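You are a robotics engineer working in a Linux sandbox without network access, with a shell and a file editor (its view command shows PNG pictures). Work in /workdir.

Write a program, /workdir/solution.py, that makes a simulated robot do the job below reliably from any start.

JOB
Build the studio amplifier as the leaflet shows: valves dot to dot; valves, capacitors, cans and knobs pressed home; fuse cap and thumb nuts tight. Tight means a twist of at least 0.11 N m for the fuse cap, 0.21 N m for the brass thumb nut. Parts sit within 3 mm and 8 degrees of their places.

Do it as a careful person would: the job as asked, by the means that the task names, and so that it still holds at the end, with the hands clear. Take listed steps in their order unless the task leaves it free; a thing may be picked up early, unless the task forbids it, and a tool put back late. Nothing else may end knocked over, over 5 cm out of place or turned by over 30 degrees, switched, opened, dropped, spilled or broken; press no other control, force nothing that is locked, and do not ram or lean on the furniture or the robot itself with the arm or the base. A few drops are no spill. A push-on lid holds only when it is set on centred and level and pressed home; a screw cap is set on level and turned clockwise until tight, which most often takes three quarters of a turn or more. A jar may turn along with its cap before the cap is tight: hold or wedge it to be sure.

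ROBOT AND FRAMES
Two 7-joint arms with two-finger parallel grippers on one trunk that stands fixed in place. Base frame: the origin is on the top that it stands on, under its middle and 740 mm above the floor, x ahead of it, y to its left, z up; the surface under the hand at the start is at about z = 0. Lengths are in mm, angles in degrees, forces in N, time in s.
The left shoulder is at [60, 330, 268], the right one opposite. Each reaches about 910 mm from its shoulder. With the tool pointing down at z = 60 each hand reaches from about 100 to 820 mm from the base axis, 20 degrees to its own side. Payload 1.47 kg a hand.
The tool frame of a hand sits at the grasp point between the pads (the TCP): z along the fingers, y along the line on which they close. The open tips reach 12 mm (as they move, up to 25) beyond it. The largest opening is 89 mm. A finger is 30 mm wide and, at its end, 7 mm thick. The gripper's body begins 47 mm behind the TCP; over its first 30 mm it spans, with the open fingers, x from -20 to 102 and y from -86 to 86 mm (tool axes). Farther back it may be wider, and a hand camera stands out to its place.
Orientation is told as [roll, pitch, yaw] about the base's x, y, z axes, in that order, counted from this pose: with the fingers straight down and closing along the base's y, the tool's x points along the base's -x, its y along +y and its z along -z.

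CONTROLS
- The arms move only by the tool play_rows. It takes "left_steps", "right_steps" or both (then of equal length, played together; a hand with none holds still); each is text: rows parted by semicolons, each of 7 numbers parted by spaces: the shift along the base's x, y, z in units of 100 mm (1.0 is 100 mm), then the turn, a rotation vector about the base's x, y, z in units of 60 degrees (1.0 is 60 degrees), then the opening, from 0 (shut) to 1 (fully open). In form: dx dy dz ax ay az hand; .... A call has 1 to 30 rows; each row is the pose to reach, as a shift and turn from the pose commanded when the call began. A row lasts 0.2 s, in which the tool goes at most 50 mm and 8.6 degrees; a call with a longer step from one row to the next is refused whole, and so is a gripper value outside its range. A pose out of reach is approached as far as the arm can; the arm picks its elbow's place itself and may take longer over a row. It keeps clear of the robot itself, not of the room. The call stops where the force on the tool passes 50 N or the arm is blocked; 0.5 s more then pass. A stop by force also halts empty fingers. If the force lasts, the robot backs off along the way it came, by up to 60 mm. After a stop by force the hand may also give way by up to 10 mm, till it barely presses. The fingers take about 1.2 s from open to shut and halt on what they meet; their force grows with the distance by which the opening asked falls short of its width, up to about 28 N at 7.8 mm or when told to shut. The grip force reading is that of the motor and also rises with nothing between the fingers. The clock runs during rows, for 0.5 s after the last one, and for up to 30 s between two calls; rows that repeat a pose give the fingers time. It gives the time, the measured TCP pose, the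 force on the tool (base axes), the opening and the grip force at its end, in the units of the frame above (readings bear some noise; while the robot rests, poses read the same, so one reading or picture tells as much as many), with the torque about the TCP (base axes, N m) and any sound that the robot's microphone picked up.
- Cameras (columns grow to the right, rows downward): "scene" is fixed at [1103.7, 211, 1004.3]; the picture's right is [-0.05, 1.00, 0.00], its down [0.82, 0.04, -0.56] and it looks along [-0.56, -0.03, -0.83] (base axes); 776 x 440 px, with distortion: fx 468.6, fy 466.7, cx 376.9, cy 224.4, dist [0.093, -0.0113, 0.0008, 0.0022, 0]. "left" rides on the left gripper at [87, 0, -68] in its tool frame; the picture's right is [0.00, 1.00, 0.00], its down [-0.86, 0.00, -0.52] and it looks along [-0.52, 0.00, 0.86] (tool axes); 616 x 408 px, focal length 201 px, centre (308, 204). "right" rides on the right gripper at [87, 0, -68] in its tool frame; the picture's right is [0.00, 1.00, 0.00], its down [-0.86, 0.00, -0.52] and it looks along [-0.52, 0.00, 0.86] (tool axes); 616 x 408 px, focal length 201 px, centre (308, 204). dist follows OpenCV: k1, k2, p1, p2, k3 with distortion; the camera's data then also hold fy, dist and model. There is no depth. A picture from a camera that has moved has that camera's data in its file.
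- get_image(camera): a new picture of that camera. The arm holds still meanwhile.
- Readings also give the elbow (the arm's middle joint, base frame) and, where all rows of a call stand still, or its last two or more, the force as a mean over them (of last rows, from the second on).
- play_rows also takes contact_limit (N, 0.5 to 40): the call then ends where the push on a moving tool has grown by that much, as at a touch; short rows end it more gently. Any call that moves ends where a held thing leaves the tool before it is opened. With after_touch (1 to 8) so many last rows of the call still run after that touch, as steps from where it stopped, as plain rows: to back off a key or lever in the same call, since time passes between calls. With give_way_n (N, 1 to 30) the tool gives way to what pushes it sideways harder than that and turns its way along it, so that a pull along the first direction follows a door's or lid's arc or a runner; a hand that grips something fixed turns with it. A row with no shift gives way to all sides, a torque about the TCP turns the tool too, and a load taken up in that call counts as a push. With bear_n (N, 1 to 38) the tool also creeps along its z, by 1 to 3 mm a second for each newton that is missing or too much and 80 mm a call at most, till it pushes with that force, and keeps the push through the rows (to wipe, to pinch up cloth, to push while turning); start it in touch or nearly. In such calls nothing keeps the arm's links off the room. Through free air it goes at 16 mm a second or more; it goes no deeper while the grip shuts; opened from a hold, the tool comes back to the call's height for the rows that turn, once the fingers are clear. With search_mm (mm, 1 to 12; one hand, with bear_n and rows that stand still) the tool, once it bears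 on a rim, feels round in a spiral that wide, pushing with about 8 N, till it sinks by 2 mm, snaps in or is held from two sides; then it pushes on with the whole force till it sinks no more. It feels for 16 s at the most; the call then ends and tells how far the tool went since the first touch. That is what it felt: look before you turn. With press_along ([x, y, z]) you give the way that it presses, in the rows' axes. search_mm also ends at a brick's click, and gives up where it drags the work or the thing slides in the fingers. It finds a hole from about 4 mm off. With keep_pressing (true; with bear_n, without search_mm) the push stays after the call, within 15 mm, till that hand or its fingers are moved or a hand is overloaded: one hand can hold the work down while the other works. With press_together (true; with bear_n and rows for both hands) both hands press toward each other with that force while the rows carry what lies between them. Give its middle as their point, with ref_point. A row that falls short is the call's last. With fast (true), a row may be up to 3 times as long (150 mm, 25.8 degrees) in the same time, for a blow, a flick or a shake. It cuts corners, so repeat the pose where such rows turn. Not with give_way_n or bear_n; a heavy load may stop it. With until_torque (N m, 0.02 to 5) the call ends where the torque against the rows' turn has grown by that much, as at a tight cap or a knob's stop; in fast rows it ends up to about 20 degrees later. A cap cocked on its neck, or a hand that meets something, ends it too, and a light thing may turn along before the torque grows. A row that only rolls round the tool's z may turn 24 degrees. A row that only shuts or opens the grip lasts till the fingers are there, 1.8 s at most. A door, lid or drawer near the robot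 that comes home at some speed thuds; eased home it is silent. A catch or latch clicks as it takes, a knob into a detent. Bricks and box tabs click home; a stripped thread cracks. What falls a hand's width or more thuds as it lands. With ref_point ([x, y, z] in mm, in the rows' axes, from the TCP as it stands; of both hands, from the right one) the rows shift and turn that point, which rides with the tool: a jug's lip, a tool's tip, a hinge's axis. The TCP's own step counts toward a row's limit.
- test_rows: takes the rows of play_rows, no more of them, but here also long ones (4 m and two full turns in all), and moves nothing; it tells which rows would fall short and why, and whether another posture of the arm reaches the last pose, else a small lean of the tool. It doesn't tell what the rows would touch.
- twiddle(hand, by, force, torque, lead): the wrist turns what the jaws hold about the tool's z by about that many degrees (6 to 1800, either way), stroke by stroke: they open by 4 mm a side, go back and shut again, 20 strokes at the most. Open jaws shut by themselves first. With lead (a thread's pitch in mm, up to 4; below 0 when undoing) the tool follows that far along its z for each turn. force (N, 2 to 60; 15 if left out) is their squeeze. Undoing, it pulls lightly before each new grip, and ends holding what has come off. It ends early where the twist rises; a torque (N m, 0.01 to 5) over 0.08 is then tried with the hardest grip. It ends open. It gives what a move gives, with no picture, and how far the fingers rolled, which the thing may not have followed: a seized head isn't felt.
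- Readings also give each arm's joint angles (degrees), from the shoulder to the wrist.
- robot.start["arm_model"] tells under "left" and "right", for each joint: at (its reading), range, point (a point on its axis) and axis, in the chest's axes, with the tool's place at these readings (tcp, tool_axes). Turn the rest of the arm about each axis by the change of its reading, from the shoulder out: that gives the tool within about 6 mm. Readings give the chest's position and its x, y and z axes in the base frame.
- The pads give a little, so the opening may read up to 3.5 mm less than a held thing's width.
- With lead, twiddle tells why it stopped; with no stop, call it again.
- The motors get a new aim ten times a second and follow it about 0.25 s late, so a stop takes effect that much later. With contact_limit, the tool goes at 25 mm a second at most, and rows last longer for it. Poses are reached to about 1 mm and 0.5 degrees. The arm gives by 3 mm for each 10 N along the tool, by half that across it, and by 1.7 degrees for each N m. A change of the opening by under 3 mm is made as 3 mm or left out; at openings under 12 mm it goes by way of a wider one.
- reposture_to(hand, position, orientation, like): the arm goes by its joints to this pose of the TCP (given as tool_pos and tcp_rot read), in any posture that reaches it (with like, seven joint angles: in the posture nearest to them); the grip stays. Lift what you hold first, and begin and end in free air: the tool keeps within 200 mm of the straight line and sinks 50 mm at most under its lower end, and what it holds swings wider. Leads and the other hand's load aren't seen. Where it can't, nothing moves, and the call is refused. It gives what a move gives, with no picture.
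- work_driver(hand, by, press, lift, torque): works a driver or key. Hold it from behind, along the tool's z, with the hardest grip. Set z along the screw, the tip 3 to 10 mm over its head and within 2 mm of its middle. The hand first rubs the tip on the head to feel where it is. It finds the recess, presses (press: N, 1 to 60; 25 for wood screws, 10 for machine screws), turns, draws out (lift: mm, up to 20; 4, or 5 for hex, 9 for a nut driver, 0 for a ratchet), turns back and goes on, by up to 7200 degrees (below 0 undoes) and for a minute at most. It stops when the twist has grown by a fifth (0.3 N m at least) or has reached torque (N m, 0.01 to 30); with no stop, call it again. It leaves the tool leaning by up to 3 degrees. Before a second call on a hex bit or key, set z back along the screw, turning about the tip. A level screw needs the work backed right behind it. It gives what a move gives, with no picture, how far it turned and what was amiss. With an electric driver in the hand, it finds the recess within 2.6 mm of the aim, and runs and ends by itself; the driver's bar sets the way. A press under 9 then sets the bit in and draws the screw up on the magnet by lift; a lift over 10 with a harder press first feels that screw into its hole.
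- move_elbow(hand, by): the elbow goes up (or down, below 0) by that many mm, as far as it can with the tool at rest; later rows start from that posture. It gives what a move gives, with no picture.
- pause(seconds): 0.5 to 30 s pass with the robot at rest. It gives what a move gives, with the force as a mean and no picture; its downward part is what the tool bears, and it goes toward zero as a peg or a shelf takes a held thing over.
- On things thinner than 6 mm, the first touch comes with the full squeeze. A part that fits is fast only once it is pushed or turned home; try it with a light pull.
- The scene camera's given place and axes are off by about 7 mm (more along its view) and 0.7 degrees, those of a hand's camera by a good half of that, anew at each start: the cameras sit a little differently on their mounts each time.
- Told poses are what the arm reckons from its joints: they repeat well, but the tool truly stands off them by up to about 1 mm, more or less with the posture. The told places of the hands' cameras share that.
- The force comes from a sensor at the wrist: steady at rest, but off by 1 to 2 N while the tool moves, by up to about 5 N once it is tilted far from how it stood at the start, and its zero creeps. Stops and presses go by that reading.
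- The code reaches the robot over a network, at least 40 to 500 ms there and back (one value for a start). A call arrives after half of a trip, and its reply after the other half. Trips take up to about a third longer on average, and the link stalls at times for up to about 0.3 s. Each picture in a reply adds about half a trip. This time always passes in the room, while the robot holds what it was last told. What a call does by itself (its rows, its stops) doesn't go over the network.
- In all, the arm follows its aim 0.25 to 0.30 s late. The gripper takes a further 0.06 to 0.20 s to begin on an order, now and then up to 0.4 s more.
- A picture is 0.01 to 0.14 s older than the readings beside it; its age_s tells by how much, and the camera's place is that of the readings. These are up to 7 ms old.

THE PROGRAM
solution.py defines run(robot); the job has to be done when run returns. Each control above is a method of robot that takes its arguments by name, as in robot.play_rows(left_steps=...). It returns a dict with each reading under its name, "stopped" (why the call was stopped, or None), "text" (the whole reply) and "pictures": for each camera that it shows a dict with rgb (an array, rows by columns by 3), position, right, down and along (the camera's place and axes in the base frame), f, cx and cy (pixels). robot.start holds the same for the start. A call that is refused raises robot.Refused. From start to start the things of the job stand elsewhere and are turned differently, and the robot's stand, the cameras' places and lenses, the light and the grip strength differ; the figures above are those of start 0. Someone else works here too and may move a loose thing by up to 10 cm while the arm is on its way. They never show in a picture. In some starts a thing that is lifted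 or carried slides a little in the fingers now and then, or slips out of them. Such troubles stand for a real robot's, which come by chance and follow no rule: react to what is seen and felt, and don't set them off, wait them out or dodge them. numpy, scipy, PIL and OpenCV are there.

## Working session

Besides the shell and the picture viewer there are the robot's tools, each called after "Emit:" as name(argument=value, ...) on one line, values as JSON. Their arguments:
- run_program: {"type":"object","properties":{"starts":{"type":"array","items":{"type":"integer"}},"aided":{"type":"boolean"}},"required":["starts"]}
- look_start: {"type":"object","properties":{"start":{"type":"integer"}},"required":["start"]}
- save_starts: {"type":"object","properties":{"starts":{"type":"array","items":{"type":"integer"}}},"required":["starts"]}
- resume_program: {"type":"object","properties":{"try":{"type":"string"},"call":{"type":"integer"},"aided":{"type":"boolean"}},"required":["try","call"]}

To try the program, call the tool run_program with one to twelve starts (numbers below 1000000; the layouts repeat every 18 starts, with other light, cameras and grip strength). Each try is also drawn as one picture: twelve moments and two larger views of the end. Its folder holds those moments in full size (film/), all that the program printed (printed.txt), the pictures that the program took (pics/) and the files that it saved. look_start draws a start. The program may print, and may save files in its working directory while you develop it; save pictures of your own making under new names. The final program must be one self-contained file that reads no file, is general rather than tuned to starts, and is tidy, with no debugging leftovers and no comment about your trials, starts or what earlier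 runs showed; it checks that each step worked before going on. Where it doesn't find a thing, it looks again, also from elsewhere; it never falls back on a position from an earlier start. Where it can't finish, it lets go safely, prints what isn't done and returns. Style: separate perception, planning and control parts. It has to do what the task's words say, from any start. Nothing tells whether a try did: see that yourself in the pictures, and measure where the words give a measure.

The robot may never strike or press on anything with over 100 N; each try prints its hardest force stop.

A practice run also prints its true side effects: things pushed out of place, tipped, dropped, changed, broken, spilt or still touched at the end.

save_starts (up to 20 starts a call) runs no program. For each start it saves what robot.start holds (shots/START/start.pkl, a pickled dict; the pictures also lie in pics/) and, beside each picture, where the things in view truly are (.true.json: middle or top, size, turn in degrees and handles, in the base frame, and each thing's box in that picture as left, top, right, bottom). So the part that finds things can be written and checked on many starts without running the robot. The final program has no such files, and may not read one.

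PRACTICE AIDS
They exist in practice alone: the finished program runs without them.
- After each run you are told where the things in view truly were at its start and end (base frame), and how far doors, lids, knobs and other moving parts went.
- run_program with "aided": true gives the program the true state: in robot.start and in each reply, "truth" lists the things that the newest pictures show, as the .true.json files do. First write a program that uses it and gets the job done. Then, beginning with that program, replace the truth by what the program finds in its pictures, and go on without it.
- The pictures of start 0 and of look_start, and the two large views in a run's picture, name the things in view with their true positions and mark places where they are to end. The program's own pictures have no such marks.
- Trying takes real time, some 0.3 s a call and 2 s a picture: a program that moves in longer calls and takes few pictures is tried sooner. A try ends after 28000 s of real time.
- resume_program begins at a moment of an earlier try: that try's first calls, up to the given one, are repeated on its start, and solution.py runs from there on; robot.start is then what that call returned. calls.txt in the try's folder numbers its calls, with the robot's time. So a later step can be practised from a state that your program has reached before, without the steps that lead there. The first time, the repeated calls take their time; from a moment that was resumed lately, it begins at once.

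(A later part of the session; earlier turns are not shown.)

```bash
cd /workdir; cat src/30_kit.py src/35_parts.py
```

```text
# ======================================================================================================================
# Dimensions: the kit
# ======================================================================================================================

@dataclass
class Edges:
    """Points on a body's edges, each with the edge's direction, the normals of the two faces that meet there, and
    the side on which the picture is brighter (zero where that is not known)."""
    points: np.ndarray
    tangents: np.ndarray
    faces: np.ndarray
    brighter: np.ndarray

    @staticmethod
    def join(pieces):
        return Edges(*(np.concatenate([getattr(piece, name) for piece in pieces]) for name in Edges.__annotations__))

    @staticmethod
    def circle(centre, radius, brighter=0, faces=((0, 1), (0, 1)), spacing=3.0):
        """A level circle; brighter is +1 for outside, and each face is given as its (outward, upward) normal."""
        count = max(8, int(2 * np.pi * radius / spacing))
        out = spokes(np.arange(count) * 360 / count)
        normals = np.stack([a * out + b * Z for a, b in faces], axis=1)
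        return Edges(np.array(centre) + radius * out, np.cross(Z, out), normals, brighter * out)

    @staticmethod
    def rectangle(half_length, half_width, height, brighter=0, faces=((0, 1), (0, 1)), spacing=6.0):
        pieces = []
        for out, distance, half in zip(spokes([0, 90, 180, 270]), [half_length, half_width] * 2,
                                       [half_width, half_length] * 2):
            along = np.cross(Z, out)
            points = distance * out + height * Z + np.arange(spacing / 2 - half, half, spacing)[:, None] * along
            each = np.ones((len(points), 1))
            normals = np.stack([each * (a * out + b * Z) for a, b in faces], axis=1)
            pieces.append(Edges(points, each * along, normals, each * brighter * out))
        return Edges.join(pieces)

    def where(self, chosen):
        return Edges(self.points[chosen], self.tangents[chosen], self.faces[chosen], self.brighter[chosen])

    def facing(self, eye):
        """The edges that a convex body shows to an eye given in its own frame."""
        return self.where(np.einsum("nfk,nk->nf", self.faces, unit(eye - self.points)).max(axis=1) > 0.12)


# The chassis' frame stands on the bench under its middle, with x toward the fuse holder and y toward the back.
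PLATE = 50.0
CAPACITOR_SOCKETS = [(-22, 68), (34, 68)]
DRIVER_SOCKETS = [(-135, -68), (-70, -68)]
OUTPUT_SOCKETS = [(0, 0), (62, 0)]
RECTIFIER_SOCKET = (-62, 0)
SHAFTS = [(-8, -68), (40, -68), (88, -68)]
FUSE_HOLDER = (140, -68)
POSTS = [(100, 0), (-100, 0)]
OPEN_RINGS = [*CAPACITOR_SOCKETS, *OUTPUT_SOCKETS, RECTIFIER_SOCKET]
RING_RADII = (16.8, 22.3)

CHASSIS_SHAPES = [Solid.box((-170, -105, 0), (170, 105, PLATE)),
                  Solid.box((-156, 40, PLATE), (-75, 100, 122)), Solid.box((84, 41, PLATE), (156, 99, 116)),
                  Solid.cylinder(*FUSE_HOLDER, PLATE, 77, 8.5),
                  *(Solid.cylinder(*at, PLATE, 59, 18.5) for at in DRIVER_SOCKETS),
                  *(Solid.cylinder(*at, PLATE, 66, 3) for at in SHAFTS),
                  *(Solid.cylinder(*at, PLATE, 166, 6) for at in POSTS),
                  *(Solid.cylinder(*at, 166, 183, 3) for at in POSTS)]


def printed_edges():
    """What is printed on the chassis' plate: its border, the rings round the sockets and the dots before them."""
    pieces = [Edges.rectangle(167.7, 102.6, PLATE, -1)]
    pieces += [Edges.circle((*at, PLATE), RING_RADII[0], -1) for at in OPEN_RINGS]
    pieces += [Edges.circle((*at, PLATE), RING_RADII[1], +1) for at in OPEN_RINGS + DRIVER_SOCKETS]
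    for x, y in [*OUTPUT_SOCKETS, RECTIFIER_SOCKET, *DRIVER_SOCKETS]:
        pieces.append(Edges.circle((x, y - 25, PLATE), 3.9, -1))
    return Edges.join(pieces)


@dataclass(eq=False)
class Fixture:
    """The chassis or a tray. Its first shape is the box on whose top parts may rest."""
    shapes: list
    edges: Edges
    holes: list = ()
    pose: np.ndarray = None

    @property
    def solids(self):
        return [shape.placed(self.pose) for shape in self.shapes]

    @property
    def top(self):
        return 2 * self.shapes[0].half[2]

    def at(self, pose):
        return replace(self, pose=pose)


def tray(half_length, half_width, holes=()):
    rim = Edges.rectangle(half_length, half_width, TRAY_TOP, faces=((0, 1), (1, 0)))
    return Fixture([Solid.box((-half_length, -half_width, 0), (half_length, half_width, TRAY_TOP))],
                   Edges.join([rim, *(Edges.circle((x, y, TRAY_TOP), 9, +1, spacing=2) for x, y in holes)]), holes)


TRAY_TOP = 20.0
CHASSIS = Fixture(CHASSIS_SHAPES, printed_edges())
VALVE_TRAY = tray(105, 140, [(-75, -100), (0, -100), (75, -100), (-40, 0), (50, 0), (-60, 100), (30, 100)])
SMALL_TRAY = tray(120, 150)

class Curve:
    """A smooth surface of revolution, given by (radius, height) pairs from the bottom up."""

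    def __init__(self, *profile, brighter=+1):
        profile, self.brighter = np.array(profile, float), brighter
        run = np.r_[0, np.cumsum(norm(np.diff(profile, axis=0)))]
        at = np.linspace(0, run[-1], int(run[-1] / 2.5) + 2)
        rings = np.stack([np.interp(at, run, column) for column in profile.T], axis=1)
        slope = unit(np.gradient(rings, axis=0))[:, None, :, None]
        out = spokes(np.arange(0, 360, 10))
        self.points = rings[:, None, :1] * out + rings[:, None, 1:] * Z
        self.normals = slope[:, :, 1] * out - slope[:, :, 0] * Z

    def contour(self, eye):
        """Where the surface turns away from an eye."""
        table = np.dstack([np.sum(self.normals * (eye - self.points), axis=-1), self.points, self.normals])
        found = []
        for a, b in ((table[:-1], table[1:]), (table, np.roll(table, 1, axis=1))):
            crossing = a[..., 0] * b[..., 0] < 0
            a, b = a[crossing], b[crossing]
            found.append(a + (b - a) * (a[:, :1] / (a[:, :1] - b[:, :1])))
        points, normals = np.split(np.concatenate(found)[:, 1:], 2, axis=1)
        return Edges(points, unit(np.cross(normals, points - eye)), np.stack([normals] * 2, axis=1),
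                     self.brighter * normals)


def dome(radius, height, top):
    return [(radius * np.cos(a), height + (top - height) * np.sin(a)) for a in np.linspace(0, 1.45, 8)]


def top_rim(radius, height):
    return Edges.circle((0, 0, height), radius, faces=((0, 1), (1, 0)), spacing=2.5)


def bottom_rim(radius, height, brighter=+1):
    return Edges.circle((0, 0, height), radius, brighter, faces=((0, -1), (1, 0)), spacing=2.5)


def disc(radius, height, brighter=0, x=0):
    return Edges.circle((x, 0, height), radius, brighter, spacing=2.0)


@dataclass
class Mark:
    """What tells which way round a part is: points that show lighter than some others beside them."""
    light: np.ndarray
    dark: np.ndarray
    normal: np.ndarray
    least_contrast: float
    band: tuple              # the heights between which the part's outline lies near the mark


def dot(radius):
    """The white dot on a valve's base."""
    def patch(*sizes):
        flat = np.concatenate([size * spokes(np.arange(0, 360, 30)) for size in sizes])
        return radius * spokes(np.degrees(flat[:, 0] / radius) - 90) + (29.6 + flat[:, 1:2]) * Z

    return Mark(patch(1.2, 2.8), patch(6, 7), -Y, 0.12, (14, 42))


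def beside(points, shift):
    return np.vstack([points + shift, points - shift])


POINTER_LINE = np.array([(0, y, 18.6) for y in np.arange(3.5, 8.1, 0.75)])
POINTER = Mark(beside(POINTER_LINE, 1.8 * X), POINTER_LINE, Z, 0.03, (17, 19))
PIN_LINES = beside(np.arange(0, 10)[:, None] * Z, 6 * X)
PINS = Mark(PIN_LINES, np.vstack([beside(PIN_LINES, 3 * X), beside(PIN_LINES, 3 * Y)]), -Z, 0.08, (12, 30))


@dataclass(eq=False)
class Kind:
    """A sort of part. Its frame has its origin at its foot, z along its axis and a valve's dot toward -y."""
    name: str
    solids: list
    curves: list
    rims: list
    cues: list               # (point, colour): what pictures show there; the first one is searched for
    shows: float             # the least share of its outline that a close picture of it shows
    sunk: float = 0.0        # how deep it stands in a tray's hole
    mark: Mark = None

    @cached_property
    def height(self):
        return max(solid.pose[2, 3] + solid.half[2] for solid in self.solids)

    @cached_property
    def radius(self):
        return max(solid.half[1] for solid in self.solids)

    @property
    def width(self):
        return 2 * self.radius

    @cached_property
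    def surround(self):
        """Points beside the first cue that lie clear of the part."""
        reach = np.max([solid.half for solid in self.solids], axis=0) + 7
        return self.cues[0][0] + reach * spokes([0, 90, 180, 270])

    def outline(self, eye):
        return Edges.join([rim.facing(eye) for rim in self.rims] + [curve.contour(eye) for curve in self.curves])


def stack(*steps):
    """Cylinders on one another, each as (radius, top), from the foot up."""
    return [Solid.cylinder(0, 0, bottom, top, radius)
            for bottom, (radius, top) in zip([0] + [top for _, top in steps], steps)]


def on_axis(*cues):
    return [(height * Z, colour) for height, colour in cues]


KNOB = Kind("knob", stack((13, 18)), [Curve((12.5, 0), (12.5, 15))], [bottom_rim(12.6, 0.6), disc(9.2, 17.9, -1)],
            on_axis((5, "dim"), (18, "brass")), 0.38, mark=POINTER)
FUSE = Kind("fuse", stack((5, 38)), [Curve((4.8, 0), (4.8, 37), brighter=0)], [top_rim(4.8, 37.6), bottom_rim(4.8, 0.5, 0)],
            on_axis((35, "detail"), (26, "detail"), (17, "detail")), 0.24, sunk=15)
CAP = Kind("fuse cap", stack((12.7, 26)), [Curve((12.4, 0), (12.4, 25))], [top_rim(12.4, 25.6), bottom_rim(12.4, 0.5)],
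           on_axis((13, "red"), (3, "red"), (23, "red")), 0.36)
CAPACITOR = Kind("capacitor", stack((9, 13), (16.5, 85)), [Curve((15.7, 18), (15.7, 84))],
                 [top_rim(15.9, 84), disc(13.2, 85), bottom_rim(16.2, 14.3)],
                 on_axis((48, "blue"), (30, "blue"), (66, "blue"), (13, "dark")), 0.36, sunk=13, mark=PINS)
DRIVER = Kind("driver valve", stack((9, 14), (14.5, 38), (13.5, 80)),
              [Curve((14.1, 15), (14.1, 38)), Curve((13.4, 38), *dome(13.5, 68, 80.4))],
              [bottom_rim(14.2, 15), top_rim(14.4, 38.3)],
              on_axis((26, "dark"), (48, "dim"), (58, "dim"), (72, "detail")), 0.25, sunk=14, mark=dot(14.0))
CAN = Kind("shield can", stack((21.8, 74)), [Curve((20.7, 0), (20.7, 74), brighter=0)],
           [top_rim(20.9, 74), disc(7.7, 74, +1), bottom_rim(20.8, 0.6, 0)],
           [(74 * Z, "dark"), *((74 * Z + 15 * out, "metal") for out in spokes([0, 90, 180, 270]))], 0.31)
OUTPUT = Kind("output valve", stack((9, 14), (16.5, 45), (22.5, 98), (15, 117)),
              [Curve((16.4, 15), (16.4, 39)),
               Curve((15, 39), (16.8, 50), (20.8, 66), (22.6, 79), (20.9, 88), (15.6, 98), *dome(14.3, 104, 118))],
              [bottom_rim(16.4, 15), top_rim(16.3, 39.4)],
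              on_axis((26, "brown"), (58, "dim"), (76, "dim"), (108, "detail")), 0.23, sunk=14, mark=dot(16.5))
RECTIFIER = Kind("rectifier valve", stack((9, 14), (16.5, 39), (18, 107)),
                 [Curve((16.4, 15), (16.4, 39)), Curve((15.2, 39), (18.1, 47), *dome(18, 91, 108))],
                 [bottom_rim(16.4, 15), top_rim(16.2, 39.5)],
                 on_axis((26, "red"), (58, "dim"), (74, "dim"), (98, "detail")), 0.23, sunk=14, mark=dot(16.5))
GUARD = Kind("valve guard", [Solid.box((-116, -28, 0), (116, 28, 21))], [],
             [Edges.rectangle(116, 28, 21, faces=((0, 1), (1, 0)), spacing=4),
              *(disc(3.6, 21, x=x) for x, _ in POSTS)],
             [(np.array([x, y, 18.0]), "dim") for x in (0, -110, 110) for y in (0, -20, 20)], 0.48)
NUT = Kind("thumb nut", stack((14.3, 16)), [Curve((14, 7), (14, 15), brighter=0)],
           [top_rim(13.8, 15.5), bottom_rim(13.9, 7, 0), disc(3, 15.9, +1)],
           [(13 * Z, "brass"), *((16 * Z + 9 * out, "brass") for out in spokes([0, 90, 180, 270]))], 0.22)

STOCK = {VALVE_TRAY: [CAPACITOR, DRIVER, OUTPUT] * 2 + [RECTIFIER],
         SMALL_TRAY: [KNOB] * 3 + [FUSE, CAP, GUARD] + [CAN, NUT] * 2}
```

```bash
cd /workdir; cat src/40_views.py src/50_finding.py
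```

```text
# ======================================================================================================================
# Perception: pictures and outlines
# ======================================================================================================================

COLOURS = ["blue", "red", "brown", "dark", "dim", "brass", "metal", "wood", "detail"]


@dataclass
class Mount:
    """What has been learned about a camera: how it sits off its told place, and how it shows the white plate."""
    error: np.ndarray = field(default_factory=pose_of)
    white: np.ndarray = field(default_factory=lambda: np.ones(3))


class View:
    """A picture with the camera that took it and whatever of the hand stands in its way."""

    def __init__(self, picture, mount, blind=()):
        self.rgb, self.focal = picture["rgb"], picture["f"]
        self.centre = np.array([picture["cx"], picture["cy"]]) - 0.5
        if "dist" in picture:
            given = np.array([[self.focal, 0, self.centre[0]], [0, picture["fy"], self.centre[1]], [0, 0, 1]])
            wanted = np.array([[self.focal, 0, self.centre[0]], [0, self.focal, self.centre[1]], [0, 0, 1]])
            self.rgb = cv2.undistort(self.rgb, given, np.array(picture["dist"], float), None, wanted)
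        axes = Rotation.from_matrix(np.array([picture["right"], picture["down"], picture["along"]]).T).as_matrix()
        self.told, self.mount, self.blind = pose_of(picture["position"], axes), mount, list(blind)

    @property
    def pose(self):
        return self.told @ self.mount.error

    @property
    def eye(self):
        return self.pose[:3, 3]

    def project(self, points):
        """Pixels of the points; those behind the camera land outside the picture."""
        local = unplace(self.pose, points)
        return np.where(local[..., 2:] > 10, local[..., :2] / np.maximum(local[..., 2:], 10) * self.focal + self.centre, -99)

    def contains(self, pixels, border=2):
        height, width = self.rgb.shape[:2]
        return ((pixels >= border) & (pixels < np.array([width, height]) - 1 - border)).all(axis=-1)

    def sees(self, points, solids=()):
        unhidden = free_range([*self.blind, *solids], self.eye, points) > norm(points - self.eye) - 1.5
        return self.contains(self.project(points)) & unhidden

    def depths(self, solids, coarse):
        """The depth at which the solids begin, for a coarser picture."""
        height, width = self.rgb.shape[:2]
        pixels = np.stack(np.meshgrid(np.arange(0, width + coarse, coarse), np.arange(0, height + coarse, coarse)), axis=-1)
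        rays = np.dstack([(pixels - self.centre) / self.focal, np.ones(pixels.shape[:2])])
        depths = free_range([*self.blind, *solids], self.eye, place(self.pose, rays)) / norm(rays)
        return np.minimum(depths, 5000).astype(np.float32)

    def read(self, image, pixels):
        """An image of the picture's size, read between its pixels."""
        flat = np.asarray(pixels, np.float32).reshape(-1, 2)
        rows = np.resize(flat, (len(flat) // 1024 + 1, 1024, 2))
        values = cv2.remap(image, rows, None, cv2.INTER_LINEAR, borderMode=cv2.BORDER_REPLICATE)
        return values.reshape(-1, *image.shape[2:])[:len(flat)].reshape(pixels.shape[:-1] + image.shape[2:])

    def at(self, image, points):
        return self.read(image, self.project(points))

    @cached_property
    def tones(self):
        """Brightness and two colour differences, scaled so that a step looks alike in light and in shade."""
        r, g, b = np.moveaxis(np.log(cv2.GaussianBlur(self.rgb.astype(np.float32), (0, 0), 0.6) + 40), -1, 0)
        return np.dstack([(r + g + b) / 3, 0.7 * (r - g), 0.45 * (r + g - 2 * b)])

    @cached_property
    def colours(self):
        """For each kind of surface, how much (0 to 1) every pixel looks like it."""
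        r, g, b = np.moveaxis(cv2.GaussianBlur((self.rgb / self.mount.white).astype(np.float32), (0, 0), 0.7) + 0.02, -1, 0)
        light, redness, blueness = np.maximum(r, np.maximum(g, b)), np.log(r / g), np.log(b / g)
        contrast = norm(self.tones - cv2.medianBlur(self.tones, 5)) + norm(self.tones - cv2.blur(self.tones, (9, 9)))
        maps = {"blue": ramp(blueness - redness, 0.25, 0.5),
                "red": ramp(redness, 0.45, 0.7) * ramp(blueness, -0.45, -0.25),
                "brown": ramp(redness, 0.22, 0.38) * ramp(blueness, -0.15, -0.3) * ramp(light, 0.6, 0.45),
                "dark": ramp(light, 0.45, 0.16) * ramp(abs(redness), 0.55, 0.35),
                "dim": ramp(light, 0.6, 0.38),
                "brass": np.maximum(ramp(blueness, -0.45, -0.65) * ramp(light, 0.28, 0.4), ramp(g, 1.05, 1.15)),
                "metal": ramp(blueness, -0.2, -0.1) * ramp(light, 0.35, 0.5),
                "wood": ramp(redness, 0.06, 0.13) * ramp(abs(blueness + 0.33), 0.25, 0.17) * ramp(light, 0.42, 0.55),
                "detail": ramp(cv2.blur(contrast, (3, 3)), 0.03, 0.1)}
        return (255 * np.dstack([maps[name] for name in COLOURS])).astype(np.uint8)


class EdgeProbe:
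    """Short scans across a body's expected edges in several views, and how they move when the body or camera does."""
    STEP = 0.5

    def __init__(self, edges_for, pose, views, solids, reach):
        self.offsets = np.arange(-reach, reach + 0.01, self.STEP)
        scans = [self.scan(edges_for(unplace(pose, view.eye)), pose, view, solids) for view in views]
        self.strength, self.body, self.camera = (np.concatenate(column) for column in zip(*scans))
        self.view_index = np.concatenate([np.full(len(scan[0]), i) for i, scan in enumerate(scans)])

    def scan(self, edges, pose, view, solids):
        points = place(pose, edges.points)
        seen = np.flatnonzero(view.sees(points, solids))
        seen = seen[np.unique(view.project(points[seen]) // 2 @ (1, 1000), return_index=True)[1]]
        points, camera = points[seen], view.pose
        across = unit(np.cross(edges.tangents[seen] @ pose[:3, :3].T, points - view.eye))
        polarity = np.sign(np.sum(across * (edges.brighter[seen] @ pose[:3, :3].T), axis=1))
        local, local_across = unplace(camera, points), across @ camera[:3, :3]
        gain = (view.focal / local[:, 2] / norm(local_across[:, :2]))[:, None]
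        steps = np.r_[self.offsets[:2] - 2 * self.STEP, self.offsets, self.offsets[-2:] + 2 * self.STEP]
        normal = unit(local_across[:, None, :2])
        pixels = view.project(points)[:, None] + steps[:, None] * normal
        one, other = (view.read(view.tones, pixels + side * normal[..., ::-1] * (1, -1)) for side in (-0.8, 0.8))
        rise = (one[:, 4:] + other[:, 4:] - one[:, :-4] - other[:, :-4]) / 2
        strength = np.maximum(norm(rise) - 0.8 * norm(one - other)[:, 2:-2], 0)
        strength *= ramp(rise[..., 0] * polarity[:, None], -0.03, 0)
        return (strength, gain * np.hstack([across, np.cross(points - pose[:3, 3], across)]),
                -gain * np.hstack([local_across, np.cross(local, local_across)]))

    @cached_property
    def peaks(self):
        """Offsets and weights (0 to 1) of the edges that each scan crosses."""
        before, here, after = self.strength[:, :-2], self.strength[:, 1:-1], self.strength[:, 2:]
        is_peak = (here > before) & (here >= after)
        shift = 0.5 * (before - after) / np.minimum(before - 2 * here + after, -1e-6)
        weight = is_peak * here ** 2 / (here ** 2 + 0.09 ** 2)
        order = np.argsort(-weight, axis=1)[:, :5]
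        offsets = self.offsets[1:-1] + self.STEP * np.clip(shift, -1, 1)
        return np.take_along_axis(offsets, order, 1), np.take_along_axis(weight, order, 1)

    def match(self, moved, width):
        """Where each scan finds its edge near the expected offset, and how well (0 to 1)."""
        offsets, weight = self.peaks
        weight = weight * np.exp(-0.5 * ((offsets - moved[:, None]) / width) ** 2)
        return np.sum(weight * offsets, axis=1) / (weight.sum(axis=1) + 1e-9), weight.max(axis=1)

    def search(self, motion):
        """The step whose motion brings most scans onto an edge, found by narrowing rounds of trials."""
        offsets, weight = self.peaks
        table = (weight[:, None] * np.exp(-0.5 * ((offsets[:, None] - self.offsets[:, None]) / 1.2) ** 2)).max(axis=2)
        chance, size = np.random.default_rng(0), motion.shape[1]
        best = np.zeros((1, size))
        for spread, count in ((1.2, 100 * size), (0.45, 8 * size), (0.2, 8 * size)):
            trials = np.vstack([best, (best + spread * chance.normal(size=(count, *best.shape))).reshape(-1, size)])
            column = np.rint((trials @ motion.T - self.offsets[0]) / self.STEP).astype(int)
            hits = table[np.arange(len(table)), np.clip(column, 0, table.shape[1] - 1)]
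            best = trials[np.argsort(0.004 * np.sum(trials ** 2, axis=1) - hits.mean(axis=1))[:6]]
        return best[0]


def freedom(shifts=(), turns=(), pivot=(0, 0, 0)):
    """The ways in which a fit may move a body, each as large as the doubt about it: shifts (mm), and turns (degrees)
    about a pivot that is given from the body's origin."""
    turns = [np.r_[np.cross(pivot, v), v] for v in np.radians(turns)]
    return np.array([np.r_[v, 0, 0, 0] for v in shifts] + turns).reshape(-1, 6).T


def nudged(pose, twist):
    return pose_of(pose[:3, 3] + twist[:3], Rotation.from_rotvec(twist[3:]).as_matrix() @ pose[:3, :3])


@dataclass
class Fit:
    pose: np.ndarray
    support: float           # the share of the expected edges that the pictures show
    count: int               # how many points on them could be seen


def fit_outline(edges_for, pose, views, solids, body_freedom, reaches=(8, 4, 3), mount_freedom=freedom()):
    """Moves a body (and, if allowed, the mount of the views' camera) until its edges lie on those of the pictures."""
    split = body_freedom.shape[1]
    total = np.zeros(split + mount_freedom.shape[1])
    quality = np.zeros(0)
    for reach in reaches:
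        probe = EdgeProbe(edges_for, pose, views, solids, reach)
        motion = np.hstack([probe.body @ body_freedom, probe.camera @ mount_freedom])
        if len(motion) < 8:
            return Fit(pose, 0.0, len(motion))
        step = probe.search(motion) if reach > 4 else np.zeros_like(total)
        for width in np.geomspace(min(reach / 3, 1.6), 0.7, 8):
            found, quality = probe.match(motion @ step, width)
            weighted = motion.T * quality / (2 * width ** 2)
            step = np.linalg.solve(weighted @ motion + np.eye(len(step)), weighted @ found - total)
        total += step
        pose = nudged(pose, body_freedom @ step[:split])
        if len(step) > split:
            views[0].mount.error = views[0].mount.error @ nudged(pose_of(), mount_freedom @ step[split:])
    return Fit(pose, float(quality.mean()), len(quality))


# ======================================================================================================================
# Perception: the chassis and the trays
# ======================================================================================================================

def spot_chassis(views):
    """A rough pose of the chassis from the pattern of its rings, or None."""
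    cell, (x0, x1, y0, y1) = 2.5, (-100, 1000, -650, 750)
    plane = np.stack(np.meshgrid(np.arange(x0, x1, cell), np.arange(y0, y1, cell), [PLATE], indexing="ij"), -1)[:, :, 0]
    radius = np.hypot(*np.mgrid[-11:12, -11:12]) * cell
    ring = cv2.GaussianBlur(1 - ((radius > RING_RADII[0]) & (radius < RING_RADII[1])).astype(np.float32), (0, 0), 0.8)
    best_score, best_pose = 0.33, None
    for view in views:
        pixels = view.project(plane)
        flat = view.read(view.rgb.min(axis=2).astype(np.float32), pixels)
        flat[:, ::2] += 4                               # keeps blank regions from matching anything
        likeness = np.pad(cv2.matchTemplate(flat, ring, cv2.TM_CCOEFF_NORMED), 11) * view.contains(pixels)
        likeness = ndimage.maximum_filter(np.maximum(likeness, 0), 3)
        peaks = np.argwhere((likeness > 0.3) & (likeness == ndimage.maximum_filter(likeness, 9)))
        peaks = peaks[np.argsort(-likeness[tuple(peaks.T)])[:400]]
        rings = np.array([(x, y, 0) for x, y in OPEN_RINGS + DRIVER_SOCKETS], float)
        for yaw, anchor in product(range(0, 360, 2), rings[2:5]):
            cells = peaks[:, None] + np.rint(((rings - anchor) @ turn(Z, yaw).T)[:, :2] / cell).astype(int)
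            scores = likeness[tuple(np.moveaxis(np.clip(cells, 0, np.array(likeness.shape) - 1), -1, 0))].mean(axis=1)
            if len(scores) and scores.max() > best_score:
                middle = plane[tuple(peaks[scores.argmax()])] * (1, 1, 0) - turn(Z, yaw) @ anchor
                best_score, best_pose = scores.max(), pose_of(middle, turn(Z, yaw))
    return best_pose


def fit_fixture(fixture, views, solids, doubt, calibrate=False):
    """Fits a fixture by its edges; with views from all round, also the mount of their camera."""
    body = freedom([doubt * X, doubt * Y], [doubt / 3 * Z])
    mount = freedom(3 * np.eye(3), 0.5 * np.eye(3)) if calibrate else freedom()
    reaches = (14, 8, 4, 3) if doubt > 5 else (6, 3)
    return fit_outline(fixture.edges.facing, fixture.pose, views, [*solids, *fixture.solids], body, reaches, mount)


def white_of(chassis, views):
    """The colour that a camera gives to white, judged by the cream of the bare plate."""
    spots = place(chassis.pose, [(x, y, PLATE) for x in range(-40, 130, 10) for y in (-38, 34)])
    colours = np.concatenate([view.at(view.rgb, spots[view.sees(spots, chassis.solids)]) for view in views])
    return np.median(colours, axis=0) / (1.05, 1.0, 0.9)


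def spot_trays(views, solids):
    """For each of the two wooden trays that shows, its likeliest pose and the likeliest one crosswise to that."""
    cell = 5.0
    plane = np.stack(np.meshgrid(np.arange(-100, 1100, cell), np.arange(-650, 800, cell), [TRAY_TOP], indexing="ij"), -1)[:, :, 0]
    votes, seen = np.zeros(plane.shape[:2]), np.full(plane.shape[:2], 1e-12)
    for view in views:
        weight = view.sees(plane, solids) / norm(plane - view.eye) ** 2
        wood, grey = np.moveaxis(view.at(view.colours, plane)[..., [COLOURS.index("wood"), COLOURS.index("metal")]] / 255, -1, 0)
        votes, seen = votes + weight * (wood - grey), seen + weight
    wood = np.clip(2 * votes / seen, -1, 1).astype(np.float32)
    around = np.stack([*np.mgrid[-45:46, -45:46] * cell, np.zeros((91, 91))], axis=-1)
    found = []
    for fixture, yaw in product((VALVE_TRAY, SMALL_TRAY), range(0, 180, 3)):
        beyond = (np.abs(around @ turn(Z, yaw)) - fixture.shapes[0].half)[..., :2].max(axis=-1)
        inner, outer = (beyond < 0) & (beyond > -20), (beyond > 0) & (beyond < 20)
        pattern = inner / inner.sum() + 0.5 * (beyond < 0) / (beyond < 0).sum() - 1.5 * outer / outer.sum()
        scores = cv2.filter2D(wood, -1, pattern.astype(np.float32), borderType=cv2.BORDER_CONSTANT) / 3
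        best = np.unravel_index(scores.argmax(), scores.shape)
        found.append((scores[best], fixture, pose_of(plane[best] * (1, 1, 0), turn(Z, yaw))))
    guesses = {}
    for score, fixture, pose in sorted(found, key=lambda entry: -entry[0]):
        near = [other for other, poses in guesses.items() if norm(poses[0][:3, 3] - pose[:3, 3]) < 200]
        if score > 0.3 and not near and fixture not in guesses:
            guesses[fixture] = [pose]
        elif near == [fixture] and all(abs(pose[:3, 0] @ other[:3, 0]) < 0.5 for other in guesses[fixture]):
            guesses[fixture].append(pose)
    return guesses


def fit_tray(fixture, guesses, views, solids):
    """The tray where its rim and holes show best, starting from each guess and from half a turn further."""
    fits = [fit_fixture(fixture.at(spun(pose, yaw)), views, solids, 8) for pose in guesses for yaw in (0, 180)]
    return fixture.at(max(fits, key=lambda fit: fit.support).pose)

# ======================================================================================================================
# Perception: loose parts
# ======================================================================================================================

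@dataclass(eq=False)
class Part:
    kind: Kind
    pose: np.ndarray
    score: float = 1.0

    @property
    def axis(self):
        return self.pose[:3, 2]

    @property
    def middle(self):
        return place(self.pose, self.kind.height / 2 * Z)

    @property
    def upright(self):
        return angle_between(self.axis, Z) < 6

    @property
    def solids(self):
        return [solid.placed(self.pose) for solid in self.kind.solids]

    def overlaps(self, solids):
        """Whether it would have to lie inside these solids."""
        kind = self.kind
        radius = min(kind.radius, (kind.height - kind.sunk) / 2, 14)
        core = np.linspace(kind.sunk + radius, kind.height - radius, 6)[:, None] * Z
        return clearance(solids, place(self.pose, core)).min() < radius - 5


class ColourVolume:
    """For every cell of a block of space, how far the views that see it agree on each colour."""
    CELL = 4.0

    def __init__(self, views, solids, centre, half_span):
        self.origin = np.array([centre[0] - half_span, centre[1] - half_span, 1.0])
        self.shape = np.array([2 * half_span // self.CELL, 2 * half_span // self.CELL, 40], int)
        cells = (self.origin + self.CELL * np.indices(self.shape).reshape(3, -1).T).astype(np.float32)
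        votes, total = np.zeros((len(cells), len(COLOURS)), np.float32), np.full(len(cells), 0.6, np.float32)
        for view in views:
            pose = view.pose.astype(np.float32)
            local = (cells - pose[:3, 3]) @ pose[:3, :3]
            pixels = local[:, :2] * (view.focal / np.maximum(local[:, 2:], 1)) + view.centre.astype(np.float32)
            seen = np.flatnonzero(view.contains(pixels) & (local[:, 2] > 60))
            seen = seen[view.read(ndimage.minimum_filter(view.depths(solids, 4), 2), pixels[seen] / 4) > local[seen, 2] - 3]
            aslant = ramp(norm(cells[seen, :2] - pose[:2, 3]) / pose[2, 3], -0.1, 0.45)
            weight = aslant * np.minimum(1.1, 1.4 * view.focal / local[seen, 2]) ** 2
            votes[seen] += view.read(view.colours, pixels[seen]) * weight[:, None]
            total[seen] += weight
        self.agreement = votes / (255 * total[:, None])

    def read(self, points, colour):
        cells = np.clip(np.rint((points - self.origin) / self.CELL).astype(int), 0, self.shape - 1)
        return self.agreement[np.ravel_multi_index(np.moveaxis(cells, -1, 0), self.shape), COLOURS.index(colour)]

    def likeness(self, kind, feet, axes):
        """How well a kind's colours show, for parts at these places."""
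        shown = [self.read(feet + axes @ point, colour) for point, colour in kind.cues]
        around = [self.read(feet + axes @ point, kind.cues[0][1]) for point in kind.surround]
        return np.exp(np.log(np.array(shown) + 0.1).mean(axis=0)) - 0.1 - 0.4 * np.mean(around, axis=0)

    def guesses(self, kind, ways, count, ground):
        """The likeliest distinct poses of a kind that rests in one of these ways."""
        point, colour = kind.cues[0]
        plan = self.origin * (1, 1, 0) + self.CELL * np.indices([*self.shape[:2], 1]).reshape(3, -1).T
        level, found = ground(plan), []
        for axes, height in ways:
            cues = plan + (level + height + (axes @ point)[2])[:, None] * Z
            feet = cues[(level + height >= 0) & (self.read(cues, colour) > 0.15)] - axes @ point
            scores = self.likeness(kind, feet, axes)
            best = np.argsort(-scores)[:3000 // len(ways) + 30]
            found += [Part(kind, pose_of(feet[i], axes), scores[i]) for i in best if scores[i] > 0.12]
        found.sort(key=lambda part: -part.score)
        ends = np.array([[part.pose[:3, 3], place(part.pose, kind.cues[-1][0])] for part in found])
        chosen, free = [], np.ones(len(found), bool)
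        while free.any() and len(chosen) < count:
            best = int(np.argmax(free))
            chosen.append(found[best])
            free &= norm(ends - ends[best]).max(axis=1) > min(16, 1.5 * kind.radius)
        return chosen


def resting_ways(kind):
    """The axes and the height of the foot, in groups: a part stands (perhaps in a hole), lies or leans."""
    if kind is GUARD:
        return [[(turn(Z, yaw), 0) for yaw in range(0, 180, 4)]]
    groups = [[(np.eye(3), -sunk) for sunk in {0, kind.sunk}],
              [(turn(Z, yaw) @ turn(Y, 90), kind.radius) for yaw in range(0, 360, 10)]]
    if kind.height > 75:
        groups.append([(turn(Z, yaw) @ turn(Y, tilt), height)
                       for yaw in range(0, 360, 12) for tilt in (22, 34, 48, 66) for height in (3, 10)])
    return groups


def plausibility(axis):
    """Parts mostly stand or lie, and seldom lean."""
    return 1.0 if axis[2] > 0.9999 else 0.9 if abs(axis[2]) < 0.15 else 0.8


def fit_part(part, views, solids, doubt):
    """The part where its outline fits the views best, scored by how much of that outline shows."""
    kind, pose = part.kind, part.pose
    if part.axis[2] > 0.9999:
        ways = freedom([doubt * X, doubt * Y], [doubt / 2 * Z] if kind is GUARD else [])
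    elif abs(part.axis[2]) < 0.15:
        across = np.cross(Z, part.axis)
        ways = freedom([2 * doubt * part.axis, doubt * across, 0.7 * Z], [1.5 * doubt * Z, 1.5 * across],
                       part.middle - pose[:3, 3])
    else:
        ways = freedom(doubt * np.eye(3), 1.5 * doubt * pose[:3, :2].T, part.middle - pose[:3, 3])
    fit = fit_outline(kind.outline, pose, views, solids, ways, (8, 4, 3) if doubt > 2 else (5, 3))
    return Part(kind, fit.pose, fit.support * fit.count / (fit.count + 10))


def fit_held(part, tool, pivot, view, solids):
    """A part in the fingers where it fits a view best. It may have slid between the pads or swung about them."""
    (x, y, z), pivot = tool[:3, :3].T, pivot - part.pose[:3, 3]
    fits = [fit_outline(part.kind.outline, part.pose, [view], solids,
                        freedom([slid * x, 0.4 * y, slid * z], [1.4 * slid * y, 0.4 * x, 0.4 * z], pivot), reaches)
            for slid, reaches in ((1, (5, 3)), (6, (14, 8, 4, 3)))]
    fit = fits[fits[1].support > 1.2 * fits[0].support]
    return Part(part.kind, fit.pose, fit.support)


def variants(part):
    """Poses that are easily mistaken for that of a lying or leaning part."""
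    cue = place(part.pose, part.kind.cues[0][0])
    if abs(part.axis[2]) < 0.15:
        poses = [swung(part.pose, turn(Z, yaw), cue) for yaw in (0, 180)]
        poses = [shifted(pose, shift * part.axis) for pose in poses for shift in (-24, -6, 6, 24)]
    else:
        poses = [swung(part.pose, turn(axis, 10), cue) for axis in spokes(np.arange(0, 360, 60))]
    return [Part(part.kind, pose) for pose in poses]


def find_parts(wanted, views, solids, centre, half_span, ground):
    """The parts that show within a square of the bench, as many of each kind as are wanted at the most."""
    volume = ColourVolume(views, solids, centre, half_span)

    def judge(guess):
        near = sorted(views, key=lambda view: norm(view.eye - guess.middle) + 1e4 * ~view.sees(guess.middle, solids))
        part = fit_part(guess, near[:5], solids, 3)
        if 0.97 < part.axis[2] < 0.9999:
            return Part(part.kind, part.pose, 0.0)
        likeness = volume.likeness(part.kind, part.pose[:3, 3], part.pose[:3, :3])
        part.score *= np.sqrt(max(likeness, 0)) * plausibility(part.axis) * (not part.overlaps(solids))
        return part

    candidates = []
    for kind in dict.fromkeys(wanted):
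        for rank, ways in enumerate(resting_ways(kind)):
            count = (60 if kind is FUSE else 3 * wanted.count(kind) + 3) // (2 if rank else 1)
            parts = sorted(map(judge, volume.guesses(kind, ways, count, ground)), key=lambda part: -part.score)
            if rank and kind.height > 75:
                parts += [judge(guess) for part in parts[:2] if part.score > 0.08 for guess in variants(part)]
            candidates += parts
    found, wanted = [], list(wanted)
    for part in sorted(candidates, key=lambda part: -part.score):
        if part.kind in wanted and part.score > 0.1 and not part.overlaps([s for other in found for s in other.solids]):
            wanted.remove(part.kind)
            found.append(part)
    return found


# ======================================================================================================================
# Perception: which way round a part is
# ======================================================================================================================

def mark_contrast(part, view, solids):
    """For each turn of the part about its axis, how plainly a view shows its mark there, and what that counts for."""
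    mark = part.kind.mark

    def near_mark(eye):
        edges = part.kind.outline(eye)
        return edges.where((edges.points[:, 2] > mark.band[0]) & (edges.points[:, 2] < mark.band[1]))

    pose = fit_outline(near_mark, part.pose, [view], solids, freedom(1.5 * part.pose[:3, :2].T), (4, 3)).pose
    turns = Rotation.from_euler("z", np.arange(360)[:, None], degrees=True).as_matrix().transpose(0, 2, 1)
    light, dark = place(pose, mark.light @ turns), place(pose, mark.dark @ turns)
    sight = view.eye - light.mean(axis=1)
    squareness = np.sum(unit(sight) * (mark.normal @ turns @ pose[:3, :3].T), axis=1)
    weight = ramp(squareness, 0.12, 0.6) * np.minimum(1, 170 / norm(sight)) ** 2 * view.sees(light.mean(axis=1), solids)
    return view.at(view.tones, light)[..., 0].mean(axis=1) - view.at(view.tones, dark)[..., 0].mean(axis=1), weight


def read_mark(part, views, solids, within=180):
    """By how much the part's frame has to turn about its axis to lie on its mark, or None if no mark shows."""
    contrasts, weights = zip(*(mark_contrast(part, view, solids) for view in views))
    plainness = np.sum(np.multiply(contrasts, weights), axis=0) / (np.sum(weights, axis=0) + 0.15)
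    best = int(np.argmax(plainness * (np.abs(wrap(np.arange(360))) <= within)))
    if plainness[best] < part.kind.mark.least_contrast:
        return None
    hump = best + np.arange(-15, 16)
    return wrap(np.average(hump, weights=np.maximum(plainness[hump % 360] - 0.6 * plainness[best], 0)))
```

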